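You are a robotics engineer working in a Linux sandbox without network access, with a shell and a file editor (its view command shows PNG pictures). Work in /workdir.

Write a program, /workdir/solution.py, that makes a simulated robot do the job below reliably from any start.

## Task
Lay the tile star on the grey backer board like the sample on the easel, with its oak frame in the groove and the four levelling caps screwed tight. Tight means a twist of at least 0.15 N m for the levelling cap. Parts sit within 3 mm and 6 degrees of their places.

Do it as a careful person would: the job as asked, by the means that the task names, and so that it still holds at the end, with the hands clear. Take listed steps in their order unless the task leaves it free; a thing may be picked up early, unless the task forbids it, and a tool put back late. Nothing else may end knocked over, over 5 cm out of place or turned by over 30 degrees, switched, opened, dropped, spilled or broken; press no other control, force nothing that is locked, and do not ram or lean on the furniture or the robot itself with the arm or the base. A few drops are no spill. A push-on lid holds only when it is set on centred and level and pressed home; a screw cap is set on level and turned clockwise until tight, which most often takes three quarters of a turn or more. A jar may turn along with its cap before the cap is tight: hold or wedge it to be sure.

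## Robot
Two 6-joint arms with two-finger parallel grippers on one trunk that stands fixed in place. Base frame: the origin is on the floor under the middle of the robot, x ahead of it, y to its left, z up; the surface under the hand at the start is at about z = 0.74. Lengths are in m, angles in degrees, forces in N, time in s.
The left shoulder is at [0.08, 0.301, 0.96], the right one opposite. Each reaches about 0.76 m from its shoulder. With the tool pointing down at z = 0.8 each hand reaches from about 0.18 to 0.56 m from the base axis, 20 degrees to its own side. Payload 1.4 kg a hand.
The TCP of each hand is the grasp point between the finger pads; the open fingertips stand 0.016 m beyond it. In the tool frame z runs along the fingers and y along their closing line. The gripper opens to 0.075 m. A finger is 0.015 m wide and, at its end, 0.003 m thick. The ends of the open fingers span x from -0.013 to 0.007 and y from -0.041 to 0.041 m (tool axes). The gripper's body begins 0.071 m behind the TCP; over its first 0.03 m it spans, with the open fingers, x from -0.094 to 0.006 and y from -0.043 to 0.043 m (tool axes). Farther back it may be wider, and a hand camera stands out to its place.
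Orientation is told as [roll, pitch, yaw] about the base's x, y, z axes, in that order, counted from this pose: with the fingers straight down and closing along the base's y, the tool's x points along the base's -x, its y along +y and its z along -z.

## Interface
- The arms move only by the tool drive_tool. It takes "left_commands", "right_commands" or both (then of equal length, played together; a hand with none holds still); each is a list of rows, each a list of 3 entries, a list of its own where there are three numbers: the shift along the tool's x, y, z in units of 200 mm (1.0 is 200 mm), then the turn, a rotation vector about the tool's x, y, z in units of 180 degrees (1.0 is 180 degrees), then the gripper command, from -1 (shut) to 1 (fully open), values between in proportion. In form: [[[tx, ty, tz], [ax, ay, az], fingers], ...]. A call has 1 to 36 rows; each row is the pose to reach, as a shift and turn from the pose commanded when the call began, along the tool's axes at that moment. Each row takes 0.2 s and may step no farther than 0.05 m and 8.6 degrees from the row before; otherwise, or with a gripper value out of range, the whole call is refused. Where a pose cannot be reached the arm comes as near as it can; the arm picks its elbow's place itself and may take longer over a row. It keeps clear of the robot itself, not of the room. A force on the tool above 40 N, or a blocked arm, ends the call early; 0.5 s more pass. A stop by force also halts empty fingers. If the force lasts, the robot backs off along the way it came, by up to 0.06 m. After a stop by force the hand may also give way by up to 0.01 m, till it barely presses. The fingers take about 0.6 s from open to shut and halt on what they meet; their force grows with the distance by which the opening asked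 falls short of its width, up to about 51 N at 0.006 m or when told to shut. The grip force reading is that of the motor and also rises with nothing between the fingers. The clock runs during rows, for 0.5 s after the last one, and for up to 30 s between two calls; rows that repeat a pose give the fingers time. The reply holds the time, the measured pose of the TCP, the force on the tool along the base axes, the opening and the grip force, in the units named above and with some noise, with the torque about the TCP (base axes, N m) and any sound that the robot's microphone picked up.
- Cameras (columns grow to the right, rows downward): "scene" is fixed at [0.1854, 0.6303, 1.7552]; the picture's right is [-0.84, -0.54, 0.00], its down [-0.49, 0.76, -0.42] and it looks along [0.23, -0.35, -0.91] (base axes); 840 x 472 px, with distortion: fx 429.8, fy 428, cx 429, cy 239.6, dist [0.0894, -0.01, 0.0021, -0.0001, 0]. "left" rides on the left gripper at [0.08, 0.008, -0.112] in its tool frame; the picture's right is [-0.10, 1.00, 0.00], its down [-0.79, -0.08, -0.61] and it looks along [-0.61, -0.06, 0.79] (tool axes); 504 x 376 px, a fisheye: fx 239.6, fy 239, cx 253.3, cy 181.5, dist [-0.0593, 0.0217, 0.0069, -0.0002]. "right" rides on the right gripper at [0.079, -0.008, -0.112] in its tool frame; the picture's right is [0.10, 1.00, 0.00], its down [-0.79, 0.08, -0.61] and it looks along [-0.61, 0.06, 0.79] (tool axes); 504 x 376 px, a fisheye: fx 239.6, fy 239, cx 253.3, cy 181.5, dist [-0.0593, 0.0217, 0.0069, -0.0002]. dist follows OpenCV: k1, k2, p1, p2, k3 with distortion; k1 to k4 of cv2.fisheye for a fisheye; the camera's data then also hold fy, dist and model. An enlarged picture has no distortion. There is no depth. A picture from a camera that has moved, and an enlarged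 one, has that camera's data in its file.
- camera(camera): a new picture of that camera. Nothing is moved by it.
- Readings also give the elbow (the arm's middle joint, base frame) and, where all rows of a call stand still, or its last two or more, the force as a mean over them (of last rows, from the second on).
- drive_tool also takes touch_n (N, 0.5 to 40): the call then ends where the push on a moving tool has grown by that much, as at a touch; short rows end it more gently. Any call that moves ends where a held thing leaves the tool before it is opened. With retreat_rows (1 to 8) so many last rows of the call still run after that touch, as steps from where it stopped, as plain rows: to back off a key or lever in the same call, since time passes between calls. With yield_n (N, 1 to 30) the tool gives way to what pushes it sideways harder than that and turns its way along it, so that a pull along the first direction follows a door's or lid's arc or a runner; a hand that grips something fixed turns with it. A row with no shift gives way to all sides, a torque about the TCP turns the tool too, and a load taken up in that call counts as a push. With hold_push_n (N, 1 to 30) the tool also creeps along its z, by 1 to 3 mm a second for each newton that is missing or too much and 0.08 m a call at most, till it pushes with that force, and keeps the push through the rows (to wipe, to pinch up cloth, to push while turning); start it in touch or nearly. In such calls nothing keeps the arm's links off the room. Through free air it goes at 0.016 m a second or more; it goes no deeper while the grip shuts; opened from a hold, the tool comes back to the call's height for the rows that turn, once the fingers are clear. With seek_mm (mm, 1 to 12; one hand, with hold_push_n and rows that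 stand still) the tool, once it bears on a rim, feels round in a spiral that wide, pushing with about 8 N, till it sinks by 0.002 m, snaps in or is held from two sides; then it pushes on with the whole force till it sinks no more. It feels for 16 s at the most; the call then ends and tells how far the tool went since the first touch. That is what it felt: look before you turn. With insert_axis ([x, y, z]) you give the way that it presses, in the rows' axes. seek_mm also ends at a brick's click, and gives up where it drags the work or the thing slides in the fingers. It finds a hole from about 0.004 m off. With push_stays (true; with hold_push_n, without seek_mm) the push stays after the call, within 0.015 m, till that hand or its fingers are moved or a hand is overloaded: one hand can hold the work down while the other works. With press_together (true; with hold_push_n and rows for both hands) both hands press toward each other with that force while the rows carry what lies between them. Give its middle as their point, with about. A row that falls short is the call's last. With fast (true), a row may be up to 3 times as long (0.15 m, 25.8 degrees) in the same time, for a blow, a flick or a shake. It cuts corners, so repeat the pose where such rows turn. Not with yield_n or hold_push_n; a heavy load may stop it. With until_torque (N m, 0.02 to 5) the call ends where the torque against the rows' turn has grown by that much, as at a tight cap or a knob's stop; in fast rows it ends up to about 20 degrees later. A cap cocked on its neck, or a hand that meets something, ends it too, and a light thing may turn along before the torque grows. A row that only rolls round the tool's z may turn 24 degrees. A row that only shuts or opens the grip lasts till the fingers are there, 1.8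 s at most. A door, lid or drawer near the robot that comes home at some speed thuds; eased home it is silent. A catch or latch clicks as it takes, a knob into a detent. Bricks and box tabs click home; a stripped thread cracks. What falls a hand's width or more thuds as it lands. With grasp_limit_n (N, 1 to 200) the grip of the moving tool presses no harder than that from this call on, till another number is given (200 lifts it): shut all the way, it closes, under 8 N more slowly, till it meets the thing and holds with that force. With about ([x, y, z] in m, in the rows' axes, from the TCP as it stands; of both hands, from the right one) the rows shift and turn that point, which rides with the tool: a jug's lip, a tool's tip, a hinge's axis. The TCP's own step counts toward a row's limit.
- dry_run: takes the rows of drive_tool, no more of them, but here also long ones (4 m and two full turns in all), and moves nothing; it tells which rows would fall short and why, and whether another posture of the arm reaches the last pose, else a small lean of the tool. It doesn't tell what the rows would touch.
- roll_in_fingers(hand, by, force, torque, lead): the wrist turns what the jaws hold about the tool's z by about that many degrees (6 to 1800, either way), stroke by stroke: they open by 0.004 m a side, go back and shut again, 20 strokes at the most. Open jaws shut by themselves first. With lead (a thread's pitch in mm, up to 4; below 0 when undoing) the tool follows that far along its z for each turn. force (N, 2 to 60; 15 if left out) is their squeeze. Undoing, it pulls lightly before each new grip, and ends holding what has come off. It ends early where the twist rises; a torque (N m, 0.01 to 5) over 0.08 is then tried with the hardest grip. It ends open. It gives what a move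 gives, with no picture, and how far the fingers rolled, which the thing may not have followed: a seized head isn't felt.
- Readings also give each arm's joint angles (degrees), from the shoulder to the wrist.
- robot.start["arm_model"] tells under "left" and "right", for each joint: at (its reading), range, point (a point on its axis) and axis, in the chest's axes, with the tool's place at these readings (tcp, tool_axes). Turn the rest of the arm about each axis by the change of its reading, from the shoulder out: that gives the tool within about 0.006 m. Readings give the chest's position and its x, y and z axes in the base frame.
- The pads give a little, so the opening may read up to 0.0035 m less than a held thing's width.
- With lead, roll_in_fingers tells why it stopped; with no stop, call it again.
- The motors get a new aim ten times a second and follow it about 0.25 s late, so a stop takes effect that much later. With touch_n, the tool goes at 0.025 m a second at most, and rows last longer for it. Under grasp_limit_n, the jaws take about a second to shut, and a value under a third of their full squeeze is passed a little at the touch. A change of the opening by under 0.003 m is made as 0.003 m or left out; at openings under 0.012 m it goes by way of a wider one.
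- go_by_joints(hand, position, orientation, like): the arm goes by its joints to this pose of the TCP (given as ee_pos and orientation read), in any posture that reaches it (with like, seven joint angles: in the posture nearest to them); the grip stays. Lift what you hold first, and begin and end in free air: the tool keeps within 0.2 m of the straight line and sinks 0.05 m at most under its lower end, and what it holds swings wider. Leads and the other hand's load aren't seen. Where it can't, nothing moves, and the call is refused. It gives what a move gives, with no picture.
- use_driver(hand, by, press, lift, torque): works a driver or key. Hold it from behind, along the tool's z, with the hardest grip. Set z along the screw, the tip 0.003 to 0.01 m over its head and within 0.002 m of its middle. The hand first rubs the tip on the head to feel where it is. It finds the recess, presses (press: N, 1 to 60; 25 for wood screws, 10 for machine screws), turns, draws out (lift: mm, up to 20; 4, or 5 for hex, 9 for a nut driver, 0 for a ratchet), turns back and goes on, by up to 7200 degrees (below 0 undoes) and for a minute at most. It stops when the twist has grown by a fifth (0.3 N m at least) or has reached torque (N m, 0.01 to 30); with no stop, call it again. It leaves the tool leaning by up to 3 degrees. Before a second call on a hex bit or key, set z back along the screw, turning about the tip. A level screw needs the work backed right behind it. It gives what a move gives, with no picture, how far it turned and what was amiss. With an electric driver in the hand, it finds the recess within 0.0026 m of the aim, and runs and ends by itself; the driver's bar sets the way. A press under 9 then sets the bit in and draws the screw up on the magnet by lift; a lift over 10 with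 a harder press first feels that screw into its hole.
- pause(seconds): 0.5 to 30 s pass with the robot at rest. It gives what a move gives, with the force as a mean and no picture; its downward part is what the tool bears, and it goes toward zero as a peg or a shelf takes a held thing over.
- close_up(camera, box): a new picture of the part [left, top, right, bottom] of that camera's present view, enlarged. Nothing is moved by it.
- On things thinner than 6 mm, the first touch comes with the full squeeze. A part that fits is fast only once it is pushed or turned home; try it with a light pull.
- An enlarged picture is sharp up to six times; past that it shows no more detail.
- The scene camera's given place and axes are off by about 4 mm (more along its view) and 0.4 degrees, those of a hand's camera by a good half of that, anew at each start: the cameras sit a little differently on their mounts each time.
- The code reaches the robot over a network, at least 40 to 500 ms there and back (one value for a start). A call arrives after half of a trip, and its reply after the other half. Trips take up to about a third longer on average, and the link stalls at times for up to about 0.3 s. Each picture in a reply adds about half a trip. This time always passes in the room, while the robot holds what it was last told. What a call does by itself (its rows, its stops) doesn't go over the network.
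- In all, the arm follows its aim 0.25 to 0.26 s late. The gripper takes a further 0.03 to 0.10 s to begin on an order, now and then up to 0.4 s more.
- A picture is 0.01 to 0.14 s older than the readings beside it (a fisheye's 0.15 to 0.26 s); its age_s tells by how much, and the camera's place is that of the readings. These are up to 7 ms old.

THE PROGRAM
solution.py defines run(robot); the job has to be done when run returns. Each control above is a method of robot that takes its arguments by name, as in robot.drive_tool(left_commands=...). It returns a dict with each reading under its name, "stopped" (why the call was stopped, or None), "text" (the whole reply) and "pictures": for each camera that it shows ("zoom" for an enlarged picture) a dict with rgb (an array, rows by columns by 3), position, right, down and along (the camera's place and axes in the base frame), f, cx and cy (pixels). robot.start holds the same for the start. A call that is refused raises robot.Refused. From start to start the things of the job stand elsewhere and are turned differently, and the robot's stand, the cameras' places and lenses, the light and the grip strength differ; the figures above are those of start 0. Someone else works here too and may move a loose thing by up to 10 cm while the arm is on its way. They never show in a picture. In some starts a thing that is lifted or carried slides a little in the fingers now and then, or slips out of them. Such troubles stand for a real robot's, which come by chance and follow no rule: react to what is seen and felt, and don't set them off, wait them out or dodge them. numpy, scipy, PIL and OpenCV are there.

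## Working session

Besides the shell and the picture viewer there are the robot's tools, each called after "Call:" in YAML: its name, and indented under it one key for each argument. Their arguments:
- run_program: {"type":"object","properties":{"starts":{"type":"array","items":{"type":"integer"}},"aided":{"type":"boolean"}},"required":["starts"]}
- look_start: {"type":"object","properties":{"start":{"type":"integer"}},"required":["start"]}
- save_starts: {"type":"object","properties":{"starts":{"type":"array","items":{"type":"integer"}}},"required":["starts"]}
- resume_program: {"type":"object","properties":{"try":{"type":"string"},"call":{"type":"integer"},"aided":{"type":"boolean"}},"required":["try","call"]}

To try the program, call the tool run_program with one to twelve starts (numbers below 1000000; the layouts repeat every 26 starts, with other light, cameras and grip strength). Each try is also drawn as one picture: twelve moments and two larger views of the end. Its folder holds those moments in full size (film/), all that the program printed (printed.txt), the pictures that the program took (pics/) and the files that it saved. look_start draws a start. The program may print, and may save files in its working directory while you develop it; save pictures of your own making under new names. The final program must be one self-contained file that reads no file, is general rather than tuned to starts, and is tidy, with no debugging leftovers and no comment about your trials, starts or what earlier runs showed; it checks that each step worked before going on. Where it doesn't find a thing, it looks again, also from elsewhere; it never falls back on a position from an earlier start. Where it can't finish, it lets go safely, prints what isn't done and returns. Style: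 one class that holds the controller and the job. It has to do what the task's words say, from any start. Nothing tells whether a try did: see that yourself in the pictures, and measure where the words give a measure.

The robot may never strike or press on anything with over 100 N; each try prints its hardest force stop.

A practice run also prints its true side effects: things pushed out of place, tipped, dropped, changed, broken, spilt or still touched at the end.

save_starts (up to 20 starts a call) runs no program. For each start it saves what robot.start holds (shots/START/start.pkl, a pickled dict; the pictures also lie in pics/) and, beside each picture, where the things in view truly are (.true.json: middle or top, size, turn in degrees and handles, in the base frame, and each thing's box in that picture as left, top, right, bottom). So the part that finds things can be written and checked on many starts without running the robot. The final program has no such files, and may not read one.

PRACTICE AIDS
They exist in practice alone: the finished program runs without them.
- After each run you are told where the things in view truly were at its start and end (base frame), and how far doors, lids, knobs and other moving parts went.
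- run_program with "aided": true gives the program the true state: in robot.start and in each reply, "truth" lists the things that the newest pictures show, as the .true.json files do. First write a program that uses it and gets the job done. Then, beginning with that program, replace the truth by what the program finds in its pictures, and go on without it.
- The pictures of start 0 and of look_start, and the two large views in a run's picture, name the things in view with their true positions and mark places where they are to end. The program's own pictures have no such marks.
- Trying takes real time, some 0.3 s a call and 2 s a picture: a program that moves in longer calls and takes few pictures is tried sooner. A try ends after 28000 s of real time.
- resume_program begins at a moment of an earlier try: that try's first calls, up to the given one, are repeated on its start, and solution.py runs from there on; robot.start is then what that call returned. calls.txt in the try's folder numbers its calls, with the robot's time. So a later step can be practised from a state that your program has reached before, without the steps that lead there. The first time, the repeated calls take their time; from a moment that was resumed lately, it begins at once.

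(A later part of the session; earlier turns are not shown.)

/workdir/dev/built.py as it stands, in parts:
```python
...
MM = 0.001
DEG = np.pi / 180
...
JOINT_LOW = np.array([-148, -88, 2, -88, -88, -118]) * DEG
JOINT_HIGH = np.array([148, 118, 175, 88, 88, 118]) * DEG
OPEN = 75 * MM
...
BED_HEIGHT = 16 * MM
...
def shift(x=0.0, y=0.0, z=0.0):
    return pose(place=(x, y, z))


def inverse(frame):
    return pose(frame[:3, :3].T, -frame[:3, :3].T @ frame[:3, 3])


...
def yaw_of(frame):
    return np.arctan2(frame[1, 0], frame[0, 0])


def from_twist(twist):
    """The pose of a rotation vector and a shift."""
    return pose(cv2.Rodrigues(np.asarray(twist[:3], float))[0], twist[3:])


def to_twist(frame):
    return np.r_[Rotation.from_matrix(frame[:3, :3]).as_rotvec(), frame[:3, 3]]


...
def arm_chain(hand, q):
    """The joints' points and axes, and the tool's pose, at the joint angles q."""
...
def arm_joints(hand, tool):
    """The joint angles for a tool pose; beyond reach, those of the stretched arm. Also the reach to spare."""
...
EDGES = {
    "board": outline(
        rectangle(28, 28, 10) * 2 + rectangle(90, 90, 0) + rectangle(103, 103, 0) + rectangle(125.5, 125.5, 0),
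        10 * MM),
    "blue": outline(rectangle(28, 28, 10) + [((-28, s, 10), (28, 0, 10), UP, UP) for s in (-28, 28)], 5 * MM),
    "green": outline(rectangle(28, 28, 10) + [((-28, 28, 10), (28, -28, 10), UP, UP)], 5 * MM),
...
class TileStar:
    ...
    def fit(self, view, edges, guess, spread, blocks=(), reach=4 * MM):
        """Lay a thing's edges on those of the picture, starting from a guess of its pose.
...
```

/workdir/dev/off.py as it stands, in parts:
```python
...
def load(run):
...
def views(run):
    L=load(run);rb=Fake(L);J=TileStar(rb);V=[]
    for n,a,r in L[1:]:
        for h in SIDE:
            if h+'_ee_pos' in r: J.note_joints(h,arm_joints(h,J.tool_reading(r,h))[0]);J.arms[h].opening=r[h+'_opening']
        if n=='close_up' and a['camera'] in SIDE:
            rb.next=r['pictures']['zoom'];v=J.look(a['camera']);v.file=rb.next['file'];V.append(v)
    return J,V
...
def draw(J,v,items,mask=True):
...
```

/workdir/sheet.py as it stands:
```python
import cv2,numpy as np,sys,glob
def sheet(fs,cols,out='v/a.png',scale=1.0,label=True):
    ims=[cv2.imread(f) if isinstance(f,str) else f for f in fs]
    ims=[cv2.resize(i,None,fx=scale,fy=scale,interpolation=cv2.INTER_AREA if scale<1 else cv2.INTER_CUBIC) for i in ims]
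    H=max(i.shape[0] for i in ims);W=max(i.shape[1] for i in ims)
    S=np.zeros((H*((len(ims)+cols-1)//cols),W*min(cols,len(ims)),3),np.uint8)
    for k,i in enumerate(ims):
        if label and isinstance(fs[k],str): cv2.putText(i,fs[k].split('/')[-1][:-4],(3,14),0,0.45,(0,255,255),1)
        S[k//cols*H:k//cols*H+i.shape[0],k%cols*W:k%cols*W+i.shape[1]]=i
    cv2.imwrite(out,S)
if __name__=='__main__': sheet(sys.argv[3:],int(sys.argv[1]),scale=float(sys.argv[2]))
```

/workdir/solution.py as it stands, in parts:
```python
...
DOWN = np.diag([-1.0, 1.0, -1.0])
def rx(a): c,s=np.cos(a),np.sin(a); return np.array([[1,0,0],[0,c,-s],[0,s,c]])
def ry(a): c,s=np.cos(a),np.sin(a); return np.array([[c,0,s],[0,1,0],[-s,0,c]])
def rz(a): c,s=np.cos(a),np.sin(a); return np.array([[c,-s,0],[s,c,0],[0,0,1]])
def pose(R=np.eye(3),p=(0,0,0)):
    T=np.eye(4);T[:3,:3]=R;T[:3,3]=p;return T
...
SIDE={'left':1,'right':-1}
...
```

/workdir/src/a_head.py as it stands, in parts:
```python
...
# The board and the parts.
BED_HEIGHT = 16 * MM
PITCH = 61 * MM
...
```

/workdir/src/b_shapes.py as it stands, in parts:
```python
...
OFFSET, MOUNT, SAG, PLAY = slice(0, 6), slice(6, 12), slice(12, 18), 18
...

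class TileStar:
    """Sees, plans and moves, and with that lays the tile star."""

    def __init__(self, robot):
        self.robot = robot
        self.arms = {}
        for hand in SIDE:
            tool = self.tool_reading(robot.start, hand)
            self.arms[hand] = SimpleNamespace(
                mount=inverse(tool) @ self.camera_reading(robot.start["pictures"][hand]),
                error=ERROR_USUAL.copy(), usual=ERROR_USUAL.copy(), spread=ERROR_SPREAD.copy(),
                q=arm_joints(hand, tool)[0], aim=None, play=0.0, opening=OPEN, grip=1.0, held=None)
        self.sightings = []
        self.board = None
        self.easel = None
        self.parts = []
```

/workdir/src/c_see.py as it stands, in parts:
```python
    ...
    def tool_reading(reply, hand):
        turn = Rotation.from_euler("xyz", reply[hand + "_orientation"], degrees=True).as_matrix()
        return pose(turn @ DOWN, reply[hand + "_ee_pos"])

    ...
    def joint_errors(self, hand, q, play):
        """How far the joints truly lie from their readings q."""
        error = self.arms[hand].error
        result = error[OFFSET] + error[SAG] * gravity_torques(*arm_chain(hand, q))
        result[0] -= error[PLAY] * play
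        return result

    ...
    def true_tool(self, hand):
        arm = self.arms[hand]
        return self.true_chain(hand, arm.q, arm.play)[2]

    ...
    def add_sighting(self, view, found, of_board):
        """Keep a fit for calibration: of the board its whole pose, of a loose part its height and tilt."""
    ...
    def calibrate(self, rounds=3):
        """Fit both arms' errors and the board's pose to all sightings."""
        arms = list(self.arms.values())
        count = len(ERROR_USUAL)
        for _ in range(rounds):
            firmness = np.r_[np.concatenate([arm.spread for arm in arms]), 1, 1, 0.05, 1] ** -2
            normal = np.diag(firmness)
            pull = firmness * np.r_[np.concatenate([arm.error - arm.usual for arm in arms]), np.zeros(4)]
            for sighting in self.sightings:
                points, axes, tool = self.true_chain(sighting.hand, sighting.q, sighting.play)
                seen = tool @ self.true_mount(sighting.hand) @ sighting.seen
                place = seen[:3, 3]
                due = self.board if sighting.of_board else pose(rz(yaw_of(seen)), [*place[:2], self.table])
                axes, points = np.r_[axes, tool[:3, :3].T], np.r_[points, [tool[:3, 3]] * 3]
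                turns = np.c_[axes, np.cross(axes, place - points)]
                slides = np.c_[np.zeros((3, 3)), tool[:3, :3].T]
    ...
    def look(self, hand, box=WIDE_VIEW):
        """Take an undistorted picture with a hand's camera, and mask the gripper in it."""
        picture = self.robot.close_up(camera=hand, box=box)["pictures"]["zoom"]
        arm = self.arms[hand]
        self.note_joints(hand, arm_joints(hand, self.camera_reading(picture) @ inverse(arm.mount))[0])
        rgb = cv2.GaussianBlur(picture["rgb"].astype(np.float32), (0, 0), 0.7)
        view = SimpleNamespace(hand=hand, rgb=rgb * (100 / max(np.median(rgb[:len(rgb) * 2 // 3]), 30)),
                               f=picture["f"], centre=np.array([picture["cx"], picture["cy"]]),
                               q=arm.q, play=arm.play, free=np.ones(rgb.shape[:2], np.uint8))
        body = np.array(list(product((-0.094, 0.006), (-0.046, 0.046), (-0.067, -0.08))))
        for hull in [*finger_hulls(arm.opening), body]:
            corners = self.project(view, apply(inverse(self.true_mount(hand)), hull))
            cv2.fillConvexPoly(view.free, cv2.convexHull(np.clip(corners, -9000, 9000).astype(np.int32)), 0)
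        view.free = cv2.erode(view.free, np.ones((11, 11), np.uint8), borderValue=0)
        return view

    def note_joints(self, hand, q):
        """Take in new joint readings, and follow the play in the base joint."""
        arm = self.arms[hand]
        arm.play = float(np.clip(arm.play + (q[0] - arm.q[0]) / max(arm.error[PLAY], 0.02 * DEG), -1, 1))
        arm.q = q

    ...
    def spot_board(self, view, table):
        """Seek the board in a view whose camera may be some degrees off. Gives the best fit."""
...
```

View /workdir/v/a.png

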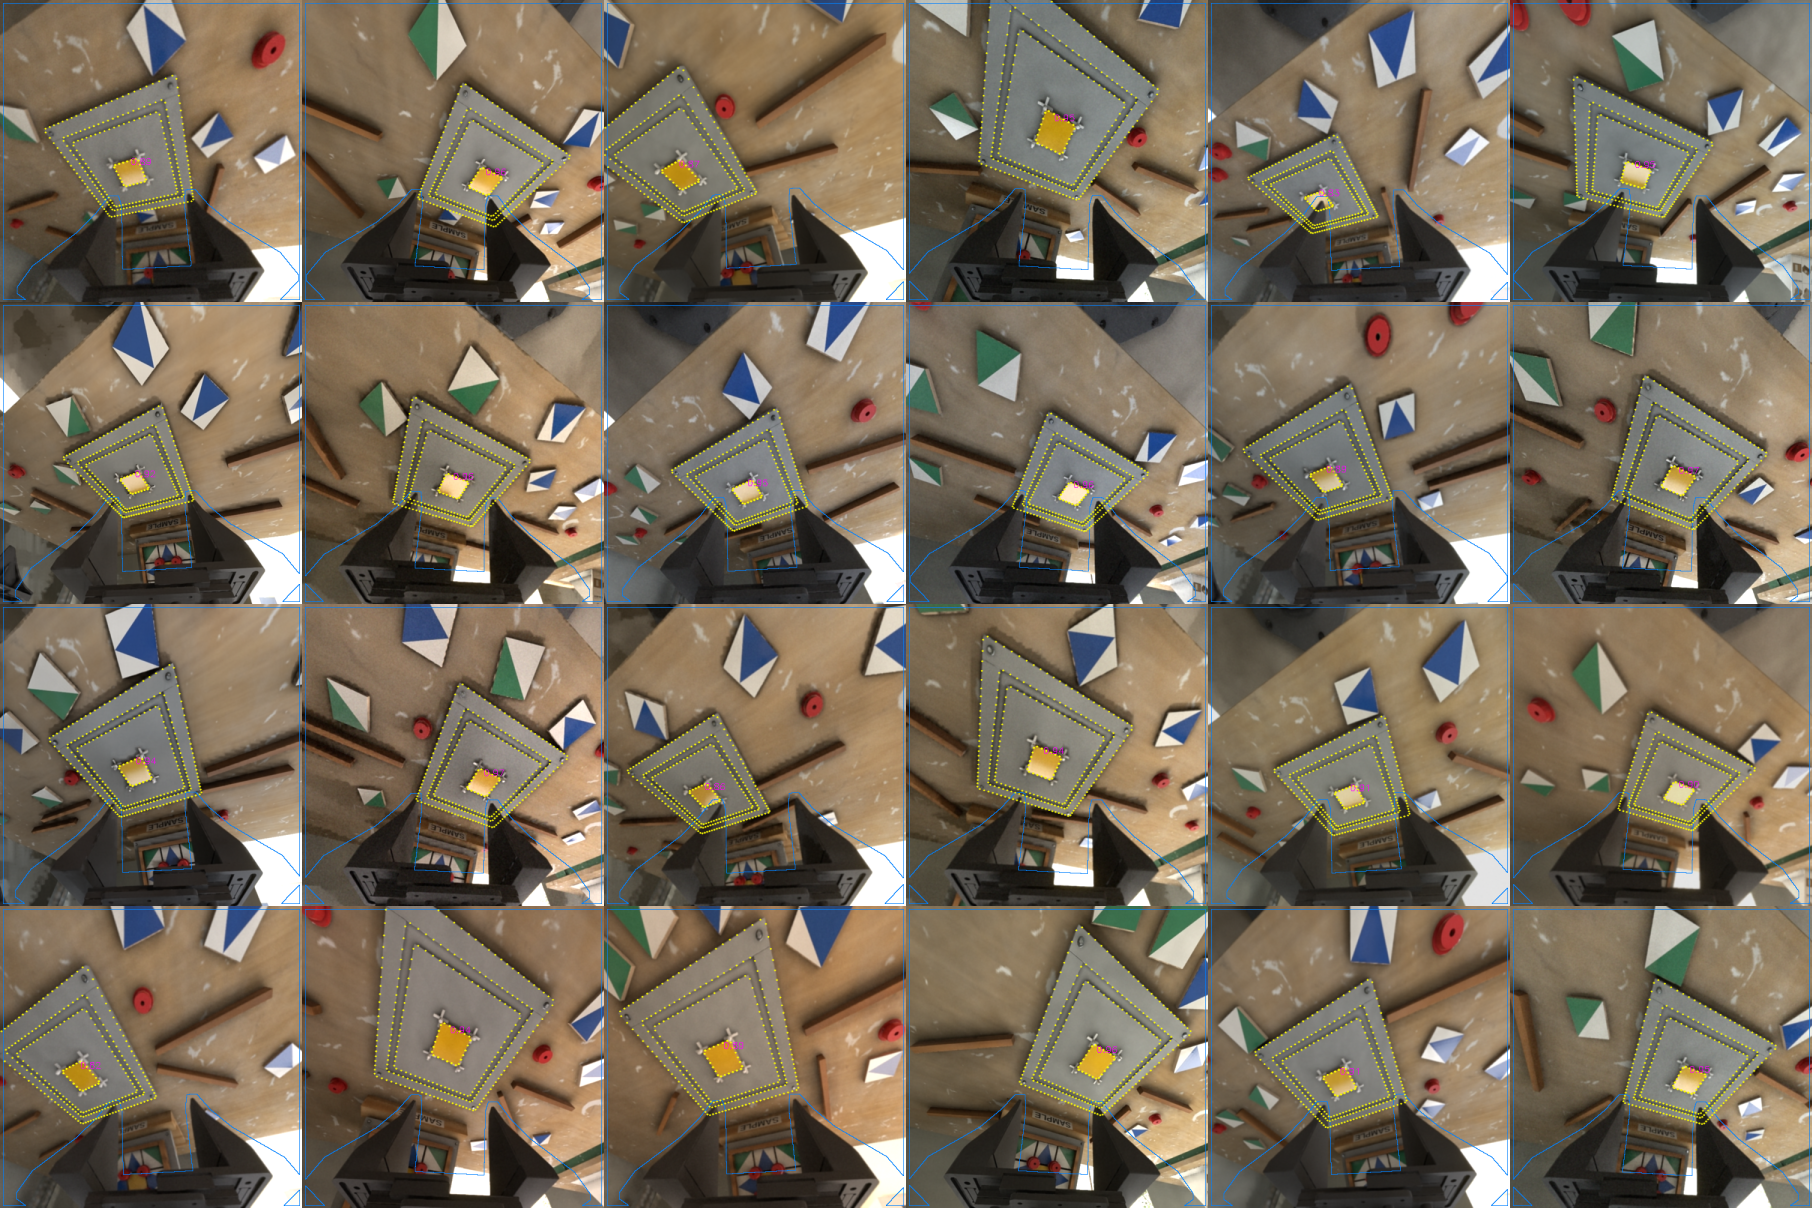

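```bash
cd /workdir
cat > src/d_move.py <<'E'

    # ---- Moving ----

    def take_reply(self, reply):
        for hand, arm in self.arms.items():
            self.note_joints(hand, arm_joints(hand, self.tool_reading(reply, hand))[0])
            arm.opening = reply[hand + "_opening"]
        return reply

    def motor_joints(self, hand, tool):
        """The joint readings at which the tool truly has this pose, apart from the base joint's play."""
        q = arm_joints(hand, tool)[0]
        return q - self.joint_errors(hand, q - self.arms[hand].error[OFFSET], 0.0)

    def resync(self, hand):
        """Make the commanded pose, from which all rows count, a known one again."""
        arm = self.arms[hand]
        aim = arm_chain(hand, arm.q)[2]
        angles = Rotation.from_matrix(aim[:3, :3] @ DOWN).as_euler("xyz", degrees=True)
        self.take_reply(self.robot.go_by_joints(hand=hand, position=aim[:3, 3].tolist(), orientation=angles.tolist()))
        arm.aim, arm.in_sync = aim, True

    def send(self, hand, aims, grips=None, **options):
        """Play commanded poses as rows. Gives the last reply."""
        arm = self.arms[hand]
        rows, last = [], arm.aim
        for aim, grip in zip(aims, grips or [arm.grip] * len(aims)):
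            step = to_twist(inverse(last) @ aim)
            count = int(max(np.linalg.norm(step[3:]) / 0.048, np.linalg.norm(step[:3]) / (8.3 * DEG))) + 1
            rows += [(last @ from_twist(step * k / count), grip) for k in range(1, count + 1)]
            last = aim
        for first in range(0, len(rows), 36):
            chunk = rows[first:first + 36]
            twists = [to_twist(inverse(arm.aim) @ aim) for aim, _ in chunk]
            commands = [[(twist[3:] / 0.2).tolist(), (twist[:3] / np.pi).tolist(), float(grip)]
                        for twist, (_, grip) in zip(twists, chunk)]
            reply = self.take_reply(self.robot.drive_tool(**{hand + "_commands": commands}, **options))
            arm.aim, arm.grip = chunk[-1]
            if reply["stopped"]:
                arm.aim, arm.in_sync = arm_chain(hand, arm.q)[2], False
                break
        return reply

    def follow(self, hand, path, grips=None, **options):
        """Lead the joints along a path, each commanded ahead by as much as friction and play hold it back."""
        arm = self.arms[hand]
        slack = arm.error[PLAY] * np.eye(6)[0]
        trend = arm.play * np.eye(6)[0]
        last, aims = arm.q - slack * trend, []
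        moved = np.zeros(6)
        for q in path:
            trend = np.clip(trend + (q - last) / (0.03 * DEG), -1, 1)
            moved = np.clip(moved + (q - last) / (0.3 * arm.friction), -1, 1)
            aims.append(arm_chain(hand, q + slack * trend + arm.friction * moved)[2])
            last = q
        reply = self.send(hand, aims + aims[-1:], grips and grips + grips[-1:], **options)
        return reply

    def swing(self, hand, goals, grip=None):
        """Move by the joints through true tool poses, easing in and out."""
        arm = self.arms[hand]
        if not arm.in_sync:
            self.resync(hand)
        path, last = [], arm.q
        for goal in goals:
            q = self.motor_joints(hand, goal)
            step = to_twist(inverse(arm_chain(hand, last)[2]) @ arm_chain(hand, q)[2])
            count = int(max(np.linalg.norm(step[3:]) / 0.03, np.abs(q - last).max() / (6 * DEG))) + 2
            shares = np.arange(1, count + 1) / count
            path += [last + (q - last) * share for share in shares - np.sin(2 * np.pi * shares) / 9]
            last = q
        return self.follow(hand, path, grip is not None and [grip] * len(path) or None)

    def slide(self, hand, goals, pace=8 * MM, **options):
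        """Move on straight lines through true tool poses, by the pace in each row."""
        path, last = [], self.true_tool(hand)
        for goal in goals:
            step = to_twist(inverse(last) @ goal)
            count = int(max(np.linalg.norm(step[3:]), 0.1 * np.linalg.norm(step[:3])) / pace) + 1
            path += [self.motor_joints(hand, last @ from_twist(step * k / count)) for k in range(1, count + 1)]
            last = goal
        return self.follow(hand, path, **options)

    def set_fingers(self, hand, opening, **options):
        arm = self.arms[hand]
        return self.send(hand, [arm.aim] * 2, [2 * opening / OPEN - 1] * 2, **options)

    def bearing(self, hand, place):
        """The direction in which an arm reaches for a place."""
        return np.arctan2(place[1] - 0.3 * SIDE[hand], place[0] - 0.06)

    @staticmethod
    def tool_pose(place, yaw, lean=0.0, roll=0.0):
        """A tool that points down, its fingertips leaning ahead along the yaw and rolled about that line."""
        return pose(rz(yaw) @ rx(roll) @ ry(-lean) @ DOWN, place)

    def ease(self, hand, tool):
        """How far a pose stays from the arm's limits, in metres of reach; below zero it is out of reach."""
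        q, spare = arm_joints(hand, tool)
        q = q - self.arms[hand].error[OFFSET]
        return min(spare - 4 * MM, 0.2 * np.minimum(q - JOINT_LOW, JOINT_HIGH - q).min())

    def stance(self, hand, place, distance, spin=0.0, lean=0.0, roll=0.0):
        """A tool pose that points at a place from a distance, leaning more where reach calls for it."""
        for more in np.arange(0, 45, 5) * DEG:
            tool = self.tool_pose(place, self.bearing(hand, place) + spin * SIDE[hand], lean + more,
                                  roll * SIDE[hand]) @ shift(z=-distance)
            if self.ease(hand, tool) > 5 * MM:
                return tool
        return None

    def polar(self, hand, bearing, radius, z, lean=0.0):
        """A tool pose given from an arm's base, with the bearing counted outward."""
        yaw = bearing * SIDE[hand]
        return self.tool_pose([0.06 + radius * np.cos(yaw), 0.3 * SIDE[hand] + radius * np.sin(yaw), z], yaw, lean)
E
python3 - <<'E'
s=open('/workdir/src/b_shapes.py').read()
s=s.replace("aim=None, play=0.0,","aim=tool, in_sync=False, friction=FRICTION.copy(), play=0.0,")
s=s.replace("\n\n\nclass TileStar","\nFRICTION = np.array([0.17, 0.5, 0.3, 0.25, 0.25, 0.25]) * DEG\n\n\nclass TileStar")
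open('/workdir/src/b_shapes.py','w').write(s)
E
cat > dev/wrap.py <<'E'


# ======== dev wrapper ========
import pickle, time, traceback
class Log:
    def __init__(s,robot): s.r=robot;s.L=[];s.Refused=robot.Refused;s.start=robot.start;s.add('start',{},robot.start)
    def add(s,n,k,r):
        d={a:b for a,b in r.items() if a not in('pictures',)}
        d['pictures']={c:{a:b for a,b in p.items() if a!='rgb'} for c,p in r.get('pictures',{}).items()}
        s.L.append((n,k,d))
    def __getattr__(s,n):
        def f(**k):
            r=getattr(s.r,n)(**k);s.add(n,k,r);return r
        return f
    def note(s,**k): s.L.append(('note',k,{}))
    def ncalls(s): return sum(n not in('note','start') for n,_,_ in s.L)
    def save(s): pickle.dump(s.L,open('log.pkl','wb'))
np.set_printoptions(precision=2,suppress=True,linewidth=200)
def run(robot):
    rb=Log(robot)
    try: main(rb)
    finally: rb.save()
E
cat > dev/e6.py <<'E'
def main(rb):
    J=TileStar(rb);table=0.74
    for h in SIDE: J.resync(h)
    for h in SIDE:
        def sw(T):
            J.swing(h,[T]);a=J.arms[h];rb.note(h=h,goal=J.motor_joints(h,T),aim=a.aim,q=a.q)
        sw(J.polar(h,-30*DEG,0.46,0.95,8*DEG))
        v=J.look(h);f=J.spot_board(v,table);rb.note(tag='board0')
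        if J.board is None: J.board=pose(rz(yaw_of(f.pose)),[*f.pose[:2,3],table+BED_HEIGHT])
        J.add_sighting(v,f,True);J.calibrate(5);o=[f.score]
        for d,spin,lean,roll in [(0.15,35,15,0),(0.10,60,10,-15),(0.13,5,30,15),(0.16,-25,5,10),(0.10,-55,15,0),(0.09,0,10,-15)]:
            T=J.stance(h,J.board[:3,3]-rz(J.bearing(h,J.board[:3,3]))[:,0]*0.03,d,spin*DEG,lean*DEG,roll*DEG)
            if T is None: continue
            sw(T);v=J.look(h);f=J.fit(v,EDGES['board'],J.board,[2*DEG]*3+[8*MM]*3,reach=10*MM);rb.note(tag='board')
            if f.score<0.7: o.append(-f.score);f=J.spot_board(v,J.table)
            o.append(f.score)
            if f.score>0.7: J.add_sighting(v,f,True);J.calibrate()
        J.look(h,[190,140,316,220]);rb.note(tag='finger')
        sw(J.tool_pose(J.board[:3,3]+[-0.08,0.05*SIDE[h],0.21],-10*DEG*SIDE[h],35*DEG));J.look(h);rb.note(tag='easel')
        for a in [(-20,0.33,0.97,0),(-8,0.5,0.97,10),(15,0.32,0.97,0),(20,0.5,0.97,10),(45,0.38,0.97,0)]:
            sw(J.polar(h,a[0]*DEG,a[1],a[2],a[3]*DEG));J.look(h);rb.note(tag='survey')
        print(h,np.array(o),np.array([s.miss for s in J.sightings if s.hand==h]).round(1))
    print((J.board[:3,3]*1e3).round(1),round(yaw_of(J.board)/DEG,2))
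E
cat > build.sh <<'E'
#!/bin/bash
# build.sh [experiment]: final program, or program + dev wrapper + experiment
cd /workdir
if [ -z "$1" ]; then cat src/[a-z]_*.py > solution.py; else cat src/[a-y]_*.py dev/wrap.py "$@" > solution.py; fi
python3 -m py_compile solution.py
E
chmod +x build.sh; ./build.sh dev/e6.py
```

```text
(no output)
```

Call:
run_program:
  starts: [0,3]

```text
start 0: the program ran to its end; ended at 66 s after 56 calls; force stops 0; side effects: none; picture: runs/010_start0/film.png
truly, at the start (base frame, m): blue and white tile middle [0.385, 0.247, 0.745], turned -25.0 degrees; green and white tile middle [0.394, -0.223, 0.745], turned 17.0 degrees; oak frame strip middle [0.665, 0.238, 0.752], turned -162.0 degrees; blue and white tile middle [0.559, 0.539, 0.745], turned 28.0 degrees; green and white tile middle [0.281, -0.283, 0.745], turned 102.0 degrees; oak frame strip middle [0.637, -0.077, 0.752], turned -100.0 degrees; blue and white tile middle [0.455, 0.399, 0.745], turned -100.0 degrees; green and white tile middle [0.39, -0.137, 0.745], turned 161.0 degrees; oak frame strip middle [0.637, 0.392, 0.752], turned 81.0 degrees; blue and white tile middle [0.383, 0.566, 0.745], turned -119.0 degrees; green and white tile middle [0.528, -0.121, 0.745], turned -86.0 degrees; oak frame strip middle [0.517, -0.307, 0.752], turned 66.0 degrees; levelling cap middle [0.578, 0.429, 0.751], turned 105.0 degrees; levelling cap middle [0.316, -0.216, 0.751], turned 92.0 degrees; levelling cap middle [0.314, 0.311, 0.751], turned 4.0 degrees; levelling cap middle [0.379, -0.408, 0.751], turned 81.0 degrees
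truly, at the end (base frame, m): blue and white tile middle [0.385, 0.247, 0.745], turned -25.0 degrees; green and white tile middle [0.394, -0.223, 0.745], turned 17.0 degrees; oak frame strip middle [0.665, 0.238, 0.752], turned -162.0 degrees; blue and white tile middle [0.559, 0.539, 0.745], turned 28.0 degrees; green and white tile middle [0.281, -0.283, 0.745], turned 102.0 degrees; oak frame strip middle [0.637, -0.077, 0.752], turned -100.0 degrees; blue and white tile middle [0.455, 0.399, 0.745], turned -100.0 degrees; green and white tile middle [0.39, -0.137, 0.745], turned 161.0 degrees; oak frame strip middle [0.637, 0.392, 0.752], turned 81.0 degrees; blue and white tile middle [0.383, 0.566, 0.745], turned -119.0 degrees; green and white tile middle [0.528, -0.121, 0.745], turned -86.0 degrees; oak frame strip middle [0.517, -0.307, 0.752], turned 66.0 degrees; levelling cap middle [0.578, 0.429, 0.751], turned 105.0 degrees; levelling cap middle [0.316, -0.216, 0.751], turned 92.0 degrees; levelling cap middle [0.314, 0.311, 0.751], turned 4.0 degrees; levelling cap middle [0.379, -0.408, 0.751], turned 81.0 degrees
left [0.89 0.9  0.9  0.87 0.88 0.82 0.89] [0.4 0.3 0.4 0.4 0.3 0.5 0.5]
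right [0.97 0.96 0.97 0.96 0.97 0.95 0.95] [0.4 1.7 0.7 0.9 0.5 0.7 1.3]
[469.9  54.  756.1] -1.15

start 3: the program ran to its end; ended at 91 s after 56 calls; force stops 0; side effects: none; picture: runs/010_start3/film.png
truly, at the start (base frame, m): blue and white tile middle [0.339, 0.148, 0.745], turned 143.0 degrees; green and white tile middle [0.3, -0.077, 0.745], turned -43.0 degrees; oak frame strip middle [0.505, 0.23, 0.752], turned -90.0 degrees; blue and white tile middle [0.554, 0.422, 0.745], turned -93.0 degrees; green and white tile middle [0.398, -0.344, 0.745], turned 76.0 degrees; oak frame strip middle [0.484, -0.288, 0.752], turned 100.0 degrees; blue and white tile middle [0.291, 0.012, 0.745], turned -83.0 degrees; green and white tile middle [0.4, -0.244, 0.745], turned -149.0 degrees; oak frame strip middle [0.723, 0.265, 0.752], turned -7.0 degrees; blue and white tile middle [0.444, 0.314, 0.745], turned 132.0 degrees; green and white tile middle [0.501, -0.499, 0.745], turned -109.0 degrees; oak frame strip middle [0.698, -0.211, 0.752], turned -31.0 degrees; levelling cap middle [0.271, 0.329, 0.751], turned 112.0 degrees; levelling cap middle [0.299, -0.273, 0.751], turned 64.0 degrees; levelling cap middle [0.606, 0.182, 0.751], turned 110.0 degrees; levelling cap middle [0.623, -0.396, 0.751], turned 101.0 degrees
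truly, at the end (base frame, m): blue and white tile middle [0.339, 0.148, 0.745], turned 143.0 degrees; green and white tile middle [0.3, -0.077, 0.745], turned -43.0 degrees; oak frame strip middle [0.505, 0.23, 0.752], turned -90.0 degrees; blue and white tile middle [0.554, 0.422, 0.745], turned -93.0 degrees; green and white tile middle [0.398, -0.344, 0.745], turned 76.0 degrees; oak frame strip middle [0.484, -0.288, 0.752], turned 100.0 degrees; blue and white tile middle [0.291, 0.012, 0.745], turned -83.0 degrees; green and white tile middle [0.4, -0.244, 0.745], turned -149.0 degrees; oak frame strip middle [0.723, 0.265, 0.752], turned -7.0 degrees; blue and white tile middle [0.444, 0.314, 0.745], turned 132.0 degrees; green and white tile middle [0.501, -0.499, 0.745], turned -109.0 degrees; oak frame strip middle [0.698, -0.211, 0.752], turned -31.0 degrees; levelling cap middle [0.271, 0.329, 0.751], turned 112.0 degrees; levelling cap middle [0.299, -0.273, 0.751], turned 64.0 degrees; levelling cap middle [0.606, 0.182, 0.751], turned 110.0 degrees; levelling cap middle [0.623, -0.396, 0.751], turned 101.0 degrees
left [0.88 0.95 0.94 0.93 0.93 0.9  0.87] [1.2 0.5 0.6 0.9 0.5 0.5 0.8]
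right [0.96 0.96 0.95 0.95 0.95 0.95 0.96] [1.  0.4 0.9 0.8 0.4 0.4 0.8]
[455.1 -35.1 762. ] 0.59
```

```bash
cd /workdir && cat >> dev/off.py <<'E'
def tagged(run):
    J,V=views(run);L=load(run);tags=[a['tag'] for n,a,r in L if n=='note' and 'tag' in a]
    for v,t in zip(V,tags): v.tag=t
    return J,V
def recal(J,V):
    for v in V:
        if v.tag=='board0':
            f=J.spot_board(v,0.74)
            if J.board is None: J.board=pose(rz(yaw_of(f.pose)),[*f.pose[:2,3],0.756])
            J.add_sighting(v,f,True);J.calibrate(5)
        if v.tag=='board':
            f=J.fit(v,EDGES['board'],J.board,[2*DEG]*3+[8*MM]*3,reach=10*MM)
            if f.score>0.7: J.add_sighting(v,f,True);J.calibrate()
E
python3 - <<'E'
s=open('/workdir/src/c_see.py').read()
s=s.replace("1, 1, 0.05, 1] ** -2","1, 1, 2 * MM, 1] ** -2")
s=s.replace("""pull = firmness * np.r_[np.concatenate([arm.error - arm.usual for arm in arms]), np.zeros(4)]""","""pull = firmness * np.r_[np.concatenate([arm.error - arm.usual for arm in arms]), 0, 0, self.table - TABLE, 0]""")
s=s.replace("product((-0.094, 0.006), (-0.046, 0.046), (-0.067, -0.08))","product((-0.094, 0.008), (-0.046, 0.046), (-0.06, -0.08))")
open('/workdir/src/c_see.py','w').write(s)
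s=open('/workdir/src/a_head.py').read()
s=s.replace("BED_HEIGHT = 16","TABLE = 0.74\nBED_HEIGHT = 16")
open('/workdir/src/a_head.py','w').write(s)
E
cat > t3.py <<'E'
from dev.off import *
ims=[]
for s in (0,3):
    J,V=tagged(f'010_start{s}');recal(J,V)
    print(J.board[:3,3])
    for h,a in J.arms.items(): print(h,(a.error[OFFSET]/DEG).round(2),(a.error[6:9]/DEG).round(2),(a.error[9:12]/MM).round(1),(a.error[12:]/DEG).round(2))
    ims+=[draw(J,v,[]) for v in V if v.tag=='finger'][s//3:][:1]+[draw(J,v,[]) for v in V if v.tag=='easel']
    L=load(f'010_start{s}')
    E=np.array([a['goal']-a['q'] for n,a,r in L if n=='note' and 'goal' in a])/DEG
    G=np.array([a['goal'] for n,a,r in L if n=='note' and 'goal' in a]);D=np.sign(np.diff(G,axis=0))
    print('signed undershoot',np.mean(E[1:]*D,0),'bias',E.mean(0),'sd',E.std(0))
sheet(ims,3)
E
OMP_NUM_THREADS=1 python3 t3.py
```

```text
[0.4699 0.054  0.7561]
left [-1.23 -0.26 -0.21 -1.92  0.83 -1.13] [-0.18  0.14 -0.  ] [ 0.9  2.1 -0.5] [0.   0.01 0.03 0.48 0.61 0.1  0.12]
right [-0.98  0.91 -1.26  0.95 -0.35  2.47] [ 0.2   0.09 -0.03] [ 1.8  1.3 -4.8] [ 0.    0.05 -0.03  0.29  0.64  0.09  0.13]
signed undershoot [12.3267  6.9073 13.7358  7.181   1.0854  6.1058] bias [ 4.4693  1.9296  3.035  -6.9657  1.5462 14.0859] sd [26.6281 13.9715 26.4728 16.291   8.0524 33.5015]
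[ 0.4562 -0.0349  0.7593]
left [ 0.16  0.76 -0.54  4.68  2.13 -0.02] [-0.15  0.13 -0.  ] [0.3 0.3 1.8] [ 0.   -0.02 -0.1   0.57  0.66  0.1   0.11]
right [ 0.51 -0.01 -0.64  2.53  0.08  2.74] [ 0.03 -0.05 -0.03] [ 2.3  0.1 -4.8] [ 0.    0.02 -0.02  0.8   0.54  0.1   0.13]
signed undershoot [-0.1431  0.0529  0.7064  1.4827 -0.0754 -0.0917] bias [ 0.0498  0.1635 -0.6548  1.6787 -0.0781 -0.0393] sd [0.1697 0.915  2.0622 3.5419 0.1662 0.1705]
```

View /workdir/v/a.png

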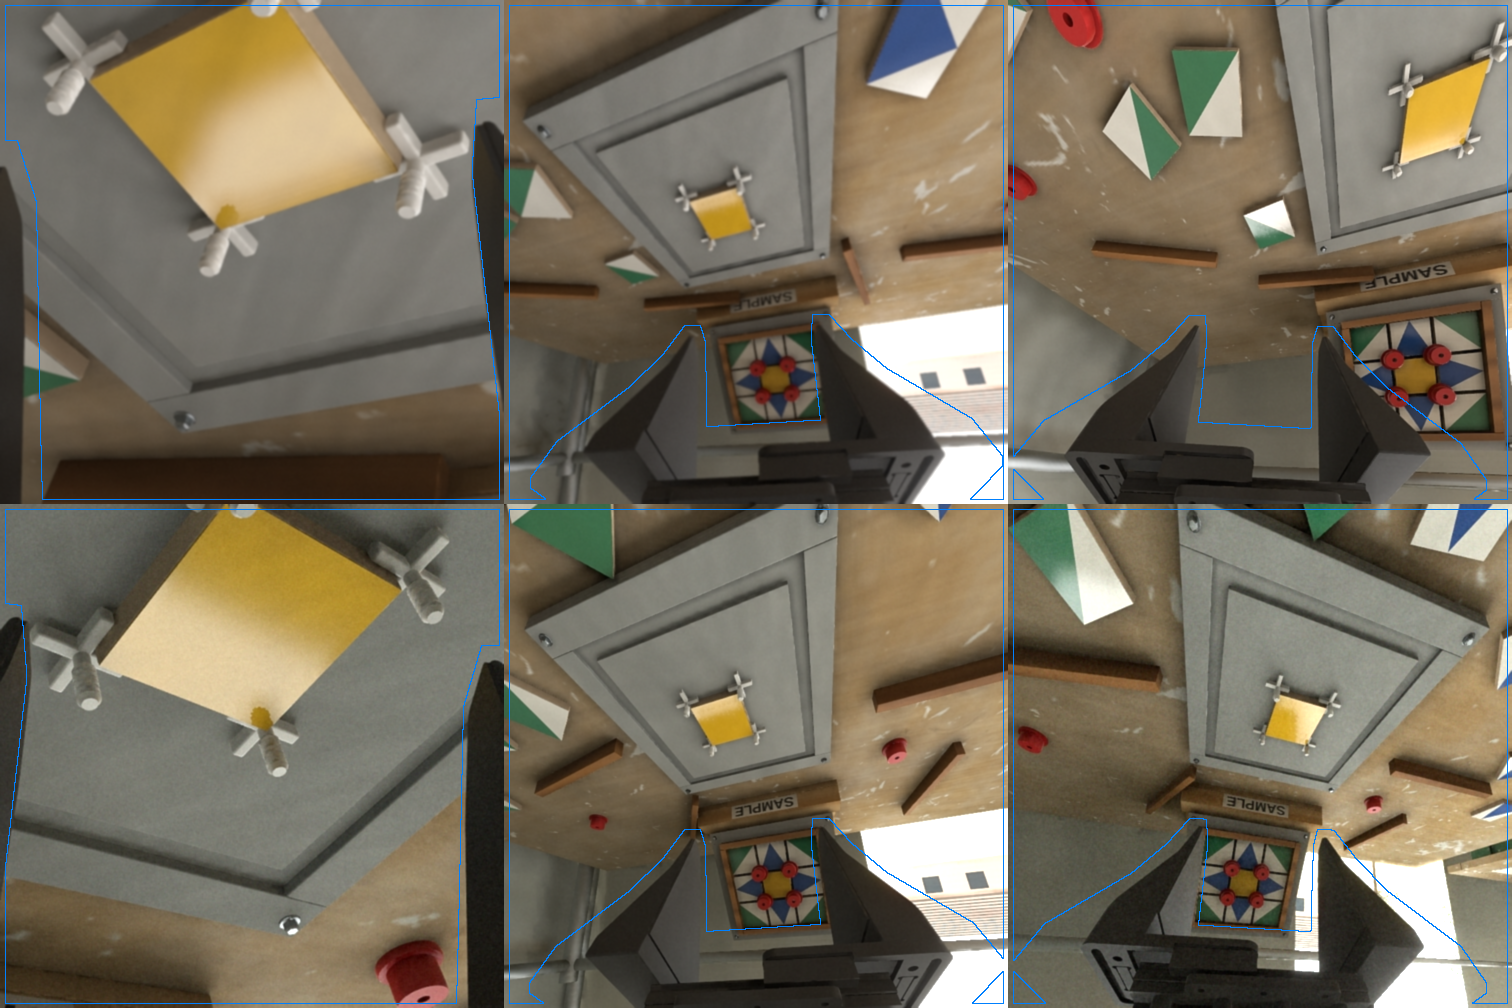

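```bash
cd /workdir && cat > t4.py <<'E'
from dev.off import *
for s in (0,3):
    L=load(f'010_start{s}')
    for i,(n,a,r) in enumerate(L):
        if n=='drive_tool': last=r;nrows=len(list(a.values())[0])
        if n=='note' and 'goal' in a:
            x=[l for l in last['text'].split('\n') if not l.startswith(('left_','right_','chest','time','left joints','right joints'))]
            print(a['h'][0],nrows,(a['goal']/DEG).round(0),((a['goal']-a['q'])/DEG).round(2),round(arm_joints(a['h'],arm_chain(a['h'],a['goal'])[2])[1],3),last['stopped'],x)
E
OMP_NUM_THREADS=1 python3 t4.py | cut -c1-330
```

```text
l 14 [-30.  52.  35.  85.   0.   0.] [ 0.2  -0.51  0.58 -0.4   0.09 -0.09] 0.009 None []
l 11 [-33.  30.  84.  56.   8.  37.] [ 0.1  -0.07  0.15 -0.07  0.02  0.05] 0.093 None []
l 7 [-25.  27. 103.  34.  -1.  58.] [-0.12  0.05  0.06  0.04 -0.05  0.01] 0.148 None []
l 13 [-43.  18. 114.  24.  21.  11.] [ 0.22  0.15 -0.1   0.01  0.02  0.02] 0.186 None []
l 10 [-37.  38.  70.  66.   7. -17.] [-0.15  0.1  -0.41  0.27  0.03  0.04] 0.061 None []
l 9 [-27.  38.  83.  54. -13. -56.] [-0.27 -0.47  0.49 -0.34  0.2   0.17] 0.09 None []
l 13 [-21.  43.  78.  53. -17.  -5.] [-0.07 -0.45  0.47 -0.07  0.03 -0.02] 0.078 None []
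l 9 [-33.   4. 107.  37.  12.  20.] [ 0.14  0.19 -0.1   0.09 -0.07 -0.16] 0.163 None []
l 10 [-20.  23.  80.  80.  -1.   1.] [-0.12 -0.23  0.14 -0.19  0.04 -0.14] 0.083 None []
l 13 [-8. 62. 14. 96. -1.  1.] [  5.1   17.36 -29.75   7.65  -0.1   -0.05] 0.0 None ['left hand out of reach, approached as far as the arm can: row 7 (row 7: joint 4 at its end (1 is at the shoulder); short by 0.012 m and 1.0 degrees)']
l 10 [15. 21. 83. 79. -1.  1.] [ 30.3  -16.71  28.74  -8.6   -0.05   0.05] 0.091 None ['left hand out of reach, approached as far as the arm can: row 2 (row 2: joint 4 at its end (1 is at the shoulder); short by 0.021 m and 2.0 degrees)']
l 15 [20. 62. 14. 96. -1.  1.] [ 40.69  24.62 -38.7    8.13  -0.06   0.15] 0.0 None ['left hand out of reach, approached as far as the arm can: row 1 (row 1: joint 4 at its end (1 is at the shoulder); short by 0.013 m and 2.0 degrees)']
l 23 [45. 36. 60. 86. -1.  1.] [88.12 10.79 -8.06 -0.97  1.1  -1.18] 0.041 None ['left hand out of reach, approached as far as the arm can: row 4 (row 4: joint 4 at its end (1 is at the shoulder); short by 0.011 m and 2.0 degrees)']
r 13 [30. 52. 35. 85. -0. -0.] [-0.12  0.11 -0.33  0.29 -0.17  0.22] 0.009 None []
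r 9 [ 44.  46.  57.  64.  -8. -39.] [ 11.52  -4.04  17.02 -16.63  -7.41 -31.74] 0.036 None ['right hand out of reach, approached as far as the arm can: row 3 (row 3: the arm would meet the other arm; short by 0.016 m and 3.0 degrees)']
r 13 [ 37.  39.  82.  40.   0. -59.] [  6.   -16.12  53.91 -47.08   1.05 -56.32] 0.089 None ['right hand out of reach, approached as far as the arm can: row 1 (row 1: joint 4 at its end (1 is at the shoulder); short by 0.018 m and 3.0 degrees)']
r 20 [ 53.  29.  97.  26. -20.  -9.] [ 21.34 -26.37  70.39 -60.66 -19.54  -7.42] 0.132 None ['right hand out of reach, approached as far as the arm can: row 1 (row 1: joint 4 at its end (1 is at the shoulder); short by 0.018 m and 6.0 degrees)']
r 12 [47. 45. 57. 64. -5. 19.] [ 15.7  -10.66  29.54 -22.55  -4.65  20.79] 0.036 None ['right hand out of reach, approached as far as the arm can: row 1 (row 1: joint 4 at its end (1 is at the shoulder); short by 0.036 m and 6.0 degrees)']
r 19 [39. 54. 53. 63. 13. 55.] [15.08  7.07 -5.25 -0.46 -5.02 22.04] 0.031 None []
r 11 [34. 60. 46. 65. 16.  3.] [ 15.27  12.43 -17.92   6.3   -4.47  22.41] 0.021 None []
r 13 [ 48.  19.  88.  43. -20. -34.] [ 15.76  -9.28  24.98 -30.09   0.42  22.13] 0.105 None ['right hand out of reach, approached as far as the arm can: row 12 (row 12: the arm would meet the other arm; short by 0.007 m and 2.0 degrees)']
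r 17 [21. 21. 81. 77.  0. -2.] [  0.71  -6.56  21.45 -11.23  15.42  70.71] 0.086 None ['right hand out of reach, approached as far as the arm can: row 5 (row 5: joint 4 at its end (1 is at the shoulder); short by 0.024 m and 7.0 degrees)']
r 22 [ 9. 61. 15. 93.  0. -2.] [-11.09  34.18 -45.96   5.53  15.78  74.36] 0.0 None ['right hand out of reach, approached as far as the arm can: row 1 (row 1: joint 4 at its end (1 is at the shoulder); short by 0.006 m and 4.0 degrees)']
r 22 [-14.  19.  84.  76.   0.  -2.] [-34.2   -7.29  22.75 -11.46  15.73  75.82] 0.094 None ['right hand out of reach, approached as far as the arm can: row 1 (row 1: joint 4 at its end (1 is at the shoulder); short by 0.014 m and 6.0 degrees)']
r 20 [-19.  61.  15.  93.   0.  -2.] [-39.3   34.18 -45.81   5.5   15.94  76.83] 0.0 None ['right hand out of reach, approached as far as the arm can: row 1 (row 1: joint 4 at its end (1 is at the shoulder); short by 0.034 m and 7.0 degrees)']
r 23 [-44.  34.  61.  84.   0.  -2.] [-64.6    7.72   0.63  -4.11  15.94  77.55] 0.043 None ['right hand out of reach, approached as far as the arm can: row 1 (row 1: joint 4 at its end (1 is at the shoulder); short by 0.039 m and 5.0 degrees)']
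l 13 [-30.  52.  35.  85.   0.   0.] [ 0.27 -0.47  0.51  3.93 -0.41 -0.06] 0.009 None []
l 9 [-43.  40.  66.  57.   7.  37.] [ 0.25 -0.   -0.3   0.2  -0.22 -0.23] 0.053 None []
l 7 [-36.  34.  90.  34.  -2.  58.] [-0.18 -0.04 -0.26  0.14  0.1  -0.21] 0.11 None []
l 15 [-52.  25. 104.  21.  19.   8.] [ 0.15 -0.08  0.18 -0.16  0.07 -0.12] 0.15 None []
l 12 [-47.  49.  49.  69.   6. -19.] [-0.18 -0.04 -0.    0.08  0.06 -0.01] 0.024 None []
l 9 [-38.  47.  66.  55. -15. -56.] [-0.07  0.29 -0.4   0.18 -0.12 -0.06] 0.052 None []
l 13 [-32.  52.  59.  56. -18.  -5.] [-0.14 -0.01 -0.13 -0.03  0.03  0.01] 0.04 None []
l 11 [-47.  15.  93.  39.  18.  32.] [ 0.25  0.07 -0.19 -0.09 -0.22 -0.03] 0.119 None []
l 9 [-20.  23.  80.  73.  -2.   0.] [-0.11 -0.03  0.03 -0.02  0.15 -0.07] 0.084 None []
l 13 [-8. 62. 14. 89. -2.  0.] [-0.19  0.47 -3.3  12.7  -0.15  0.4 ] 0.0 None []
l 14 [15. 21. 83. 72. -2.  0.] [-0.15  0.17  0.86 -0.23  0.24 -0.12] 0.092 None []
l 14 [20. 62. 14. 89. -2.  0.] [-0.04 -2.46  0.54  7.1  -0.15  0.17] 0.0 None []
l 10 [45. 36. 60. 79. -2.  0.] [ 0.07  0.28  1.05  0.2  -0.19 -0.34] 0.042 None []
r 16 [30. 52. 35. 85. -0. -0.] [-0.03 -0.05 -0.22  0.03 -0.37  0.23] 0.009 None []
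r 11 [ 36.  30.  84.  52.  -9. -39.] [-0.14  0.1  -0.2   0.16 -0.3   0.11] 0.094 None []
r 7 [ 28.  25. 104.  30.   0. -58.] [ 0.09 -0.11  0.2  -0.1  -0.    0.02] 0.153 None []
r 13 [ 47.  17. 115.  20. -22. -12.] [-0.17  0.17 -0.23  0.1  -0.01 -0.13] 0.187 None []
r 10 [41. 37. 71. 62. -8. 16.] [ 0.23 -0.31  0.22 -0.21 -0.14 -0.06] 0.063 None []
r 9 [30. 37. 83. 50. 13. 55.] [ 0.37  0.38 -0.23  0.26 -0.18  0.02] 0.092 None []
r 13 [25. 42. 78. 49. 16.  4.] [ 0.21 -0.19  0.02 -0.22 -0.19 -0.15] 0.08 None []
r 10 [ 38.   4. 106.  35. -16. -27.] [ 0.01  0.09 -0.26  0.17 -0.13 -0.22] 0.16 None []
r 9 [19. 23. 80. 75. -0. -3.] [ 0.19 -0.15 -0.13  0.24 -0.18 -0.03] 0.084 None []
r 13 [ 7. 62. 14. 91. -0. -3.] [ 0.19  2.3  -7.24  9.63  0.19  0.14] 0.0 None []
r 13 [-16.  21.  83.  74.  -0.  -3.] [ 0.17  0.12  0.44  0.21 -0.06 -0.22] 0.092 None []
r 14 [-21.  62.  14.  91.  -0.  -3.] [ 0.2   3.12 -7.4   8.87  0.11  0.23] 0.0 None []
r 10 [-46.  36.  60.  82.  -0.  -3.] [ 0.03  0.66 -0.6   0.52  0.04 -0.28] 0.042 None []
```

```bash
cd /workdir
python3 - <<'E'
s=open('/workdir/src/d_move.py').read()
s=s.replace('''            if reply["stopped"]:
''','''            if reply["stopped"] or "out of reach" in reply["text"]:
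''')
open('/workdir/src/d_move.py','w').write(s)
s=open('/workdir/dev/e6.py').read()
s=s.replace("[190,140,316,220]","[170,100,336,266]")
s=s.replace("sw(J.tool_pose(J.board[:3,3]+[-0.08,0.05*SIDE[h],0.21],-10*DEG*SIDE[h],35*DEG))","sw(J.tool_pose(J.board[:3,3]+[-0.03,0.08*SIDE[h],0.2],-18*DEG*SIDE[h],55*DEG))")
s=s.replace("[(-20,0.33,0.97,0),(-8,0.5,0.97,10),(15,0.32,0.97,0),(20,0.5,0.97,10),(45,0.38,0.97,0)]","[(-25,0.31,0.97,-2),(-18,0.48,0.93,22),(10,0.48,0.93,22),(38,0.48,0.93,22),(25,0.31,0.97,-2)]")
s=s.replace("def sw(T):\n","def sw(T):\n            assert J.ease(h,T)>0,T\n")
s=s.replace("        print(h,","        if min(o)<.75 or max(s.miss for s in J.sightings)>2: print(h,")
open('/workdir/dev/e6.py','w').write(s)
E
./build.sh dev/e6.py
```

```text
(no output)
```

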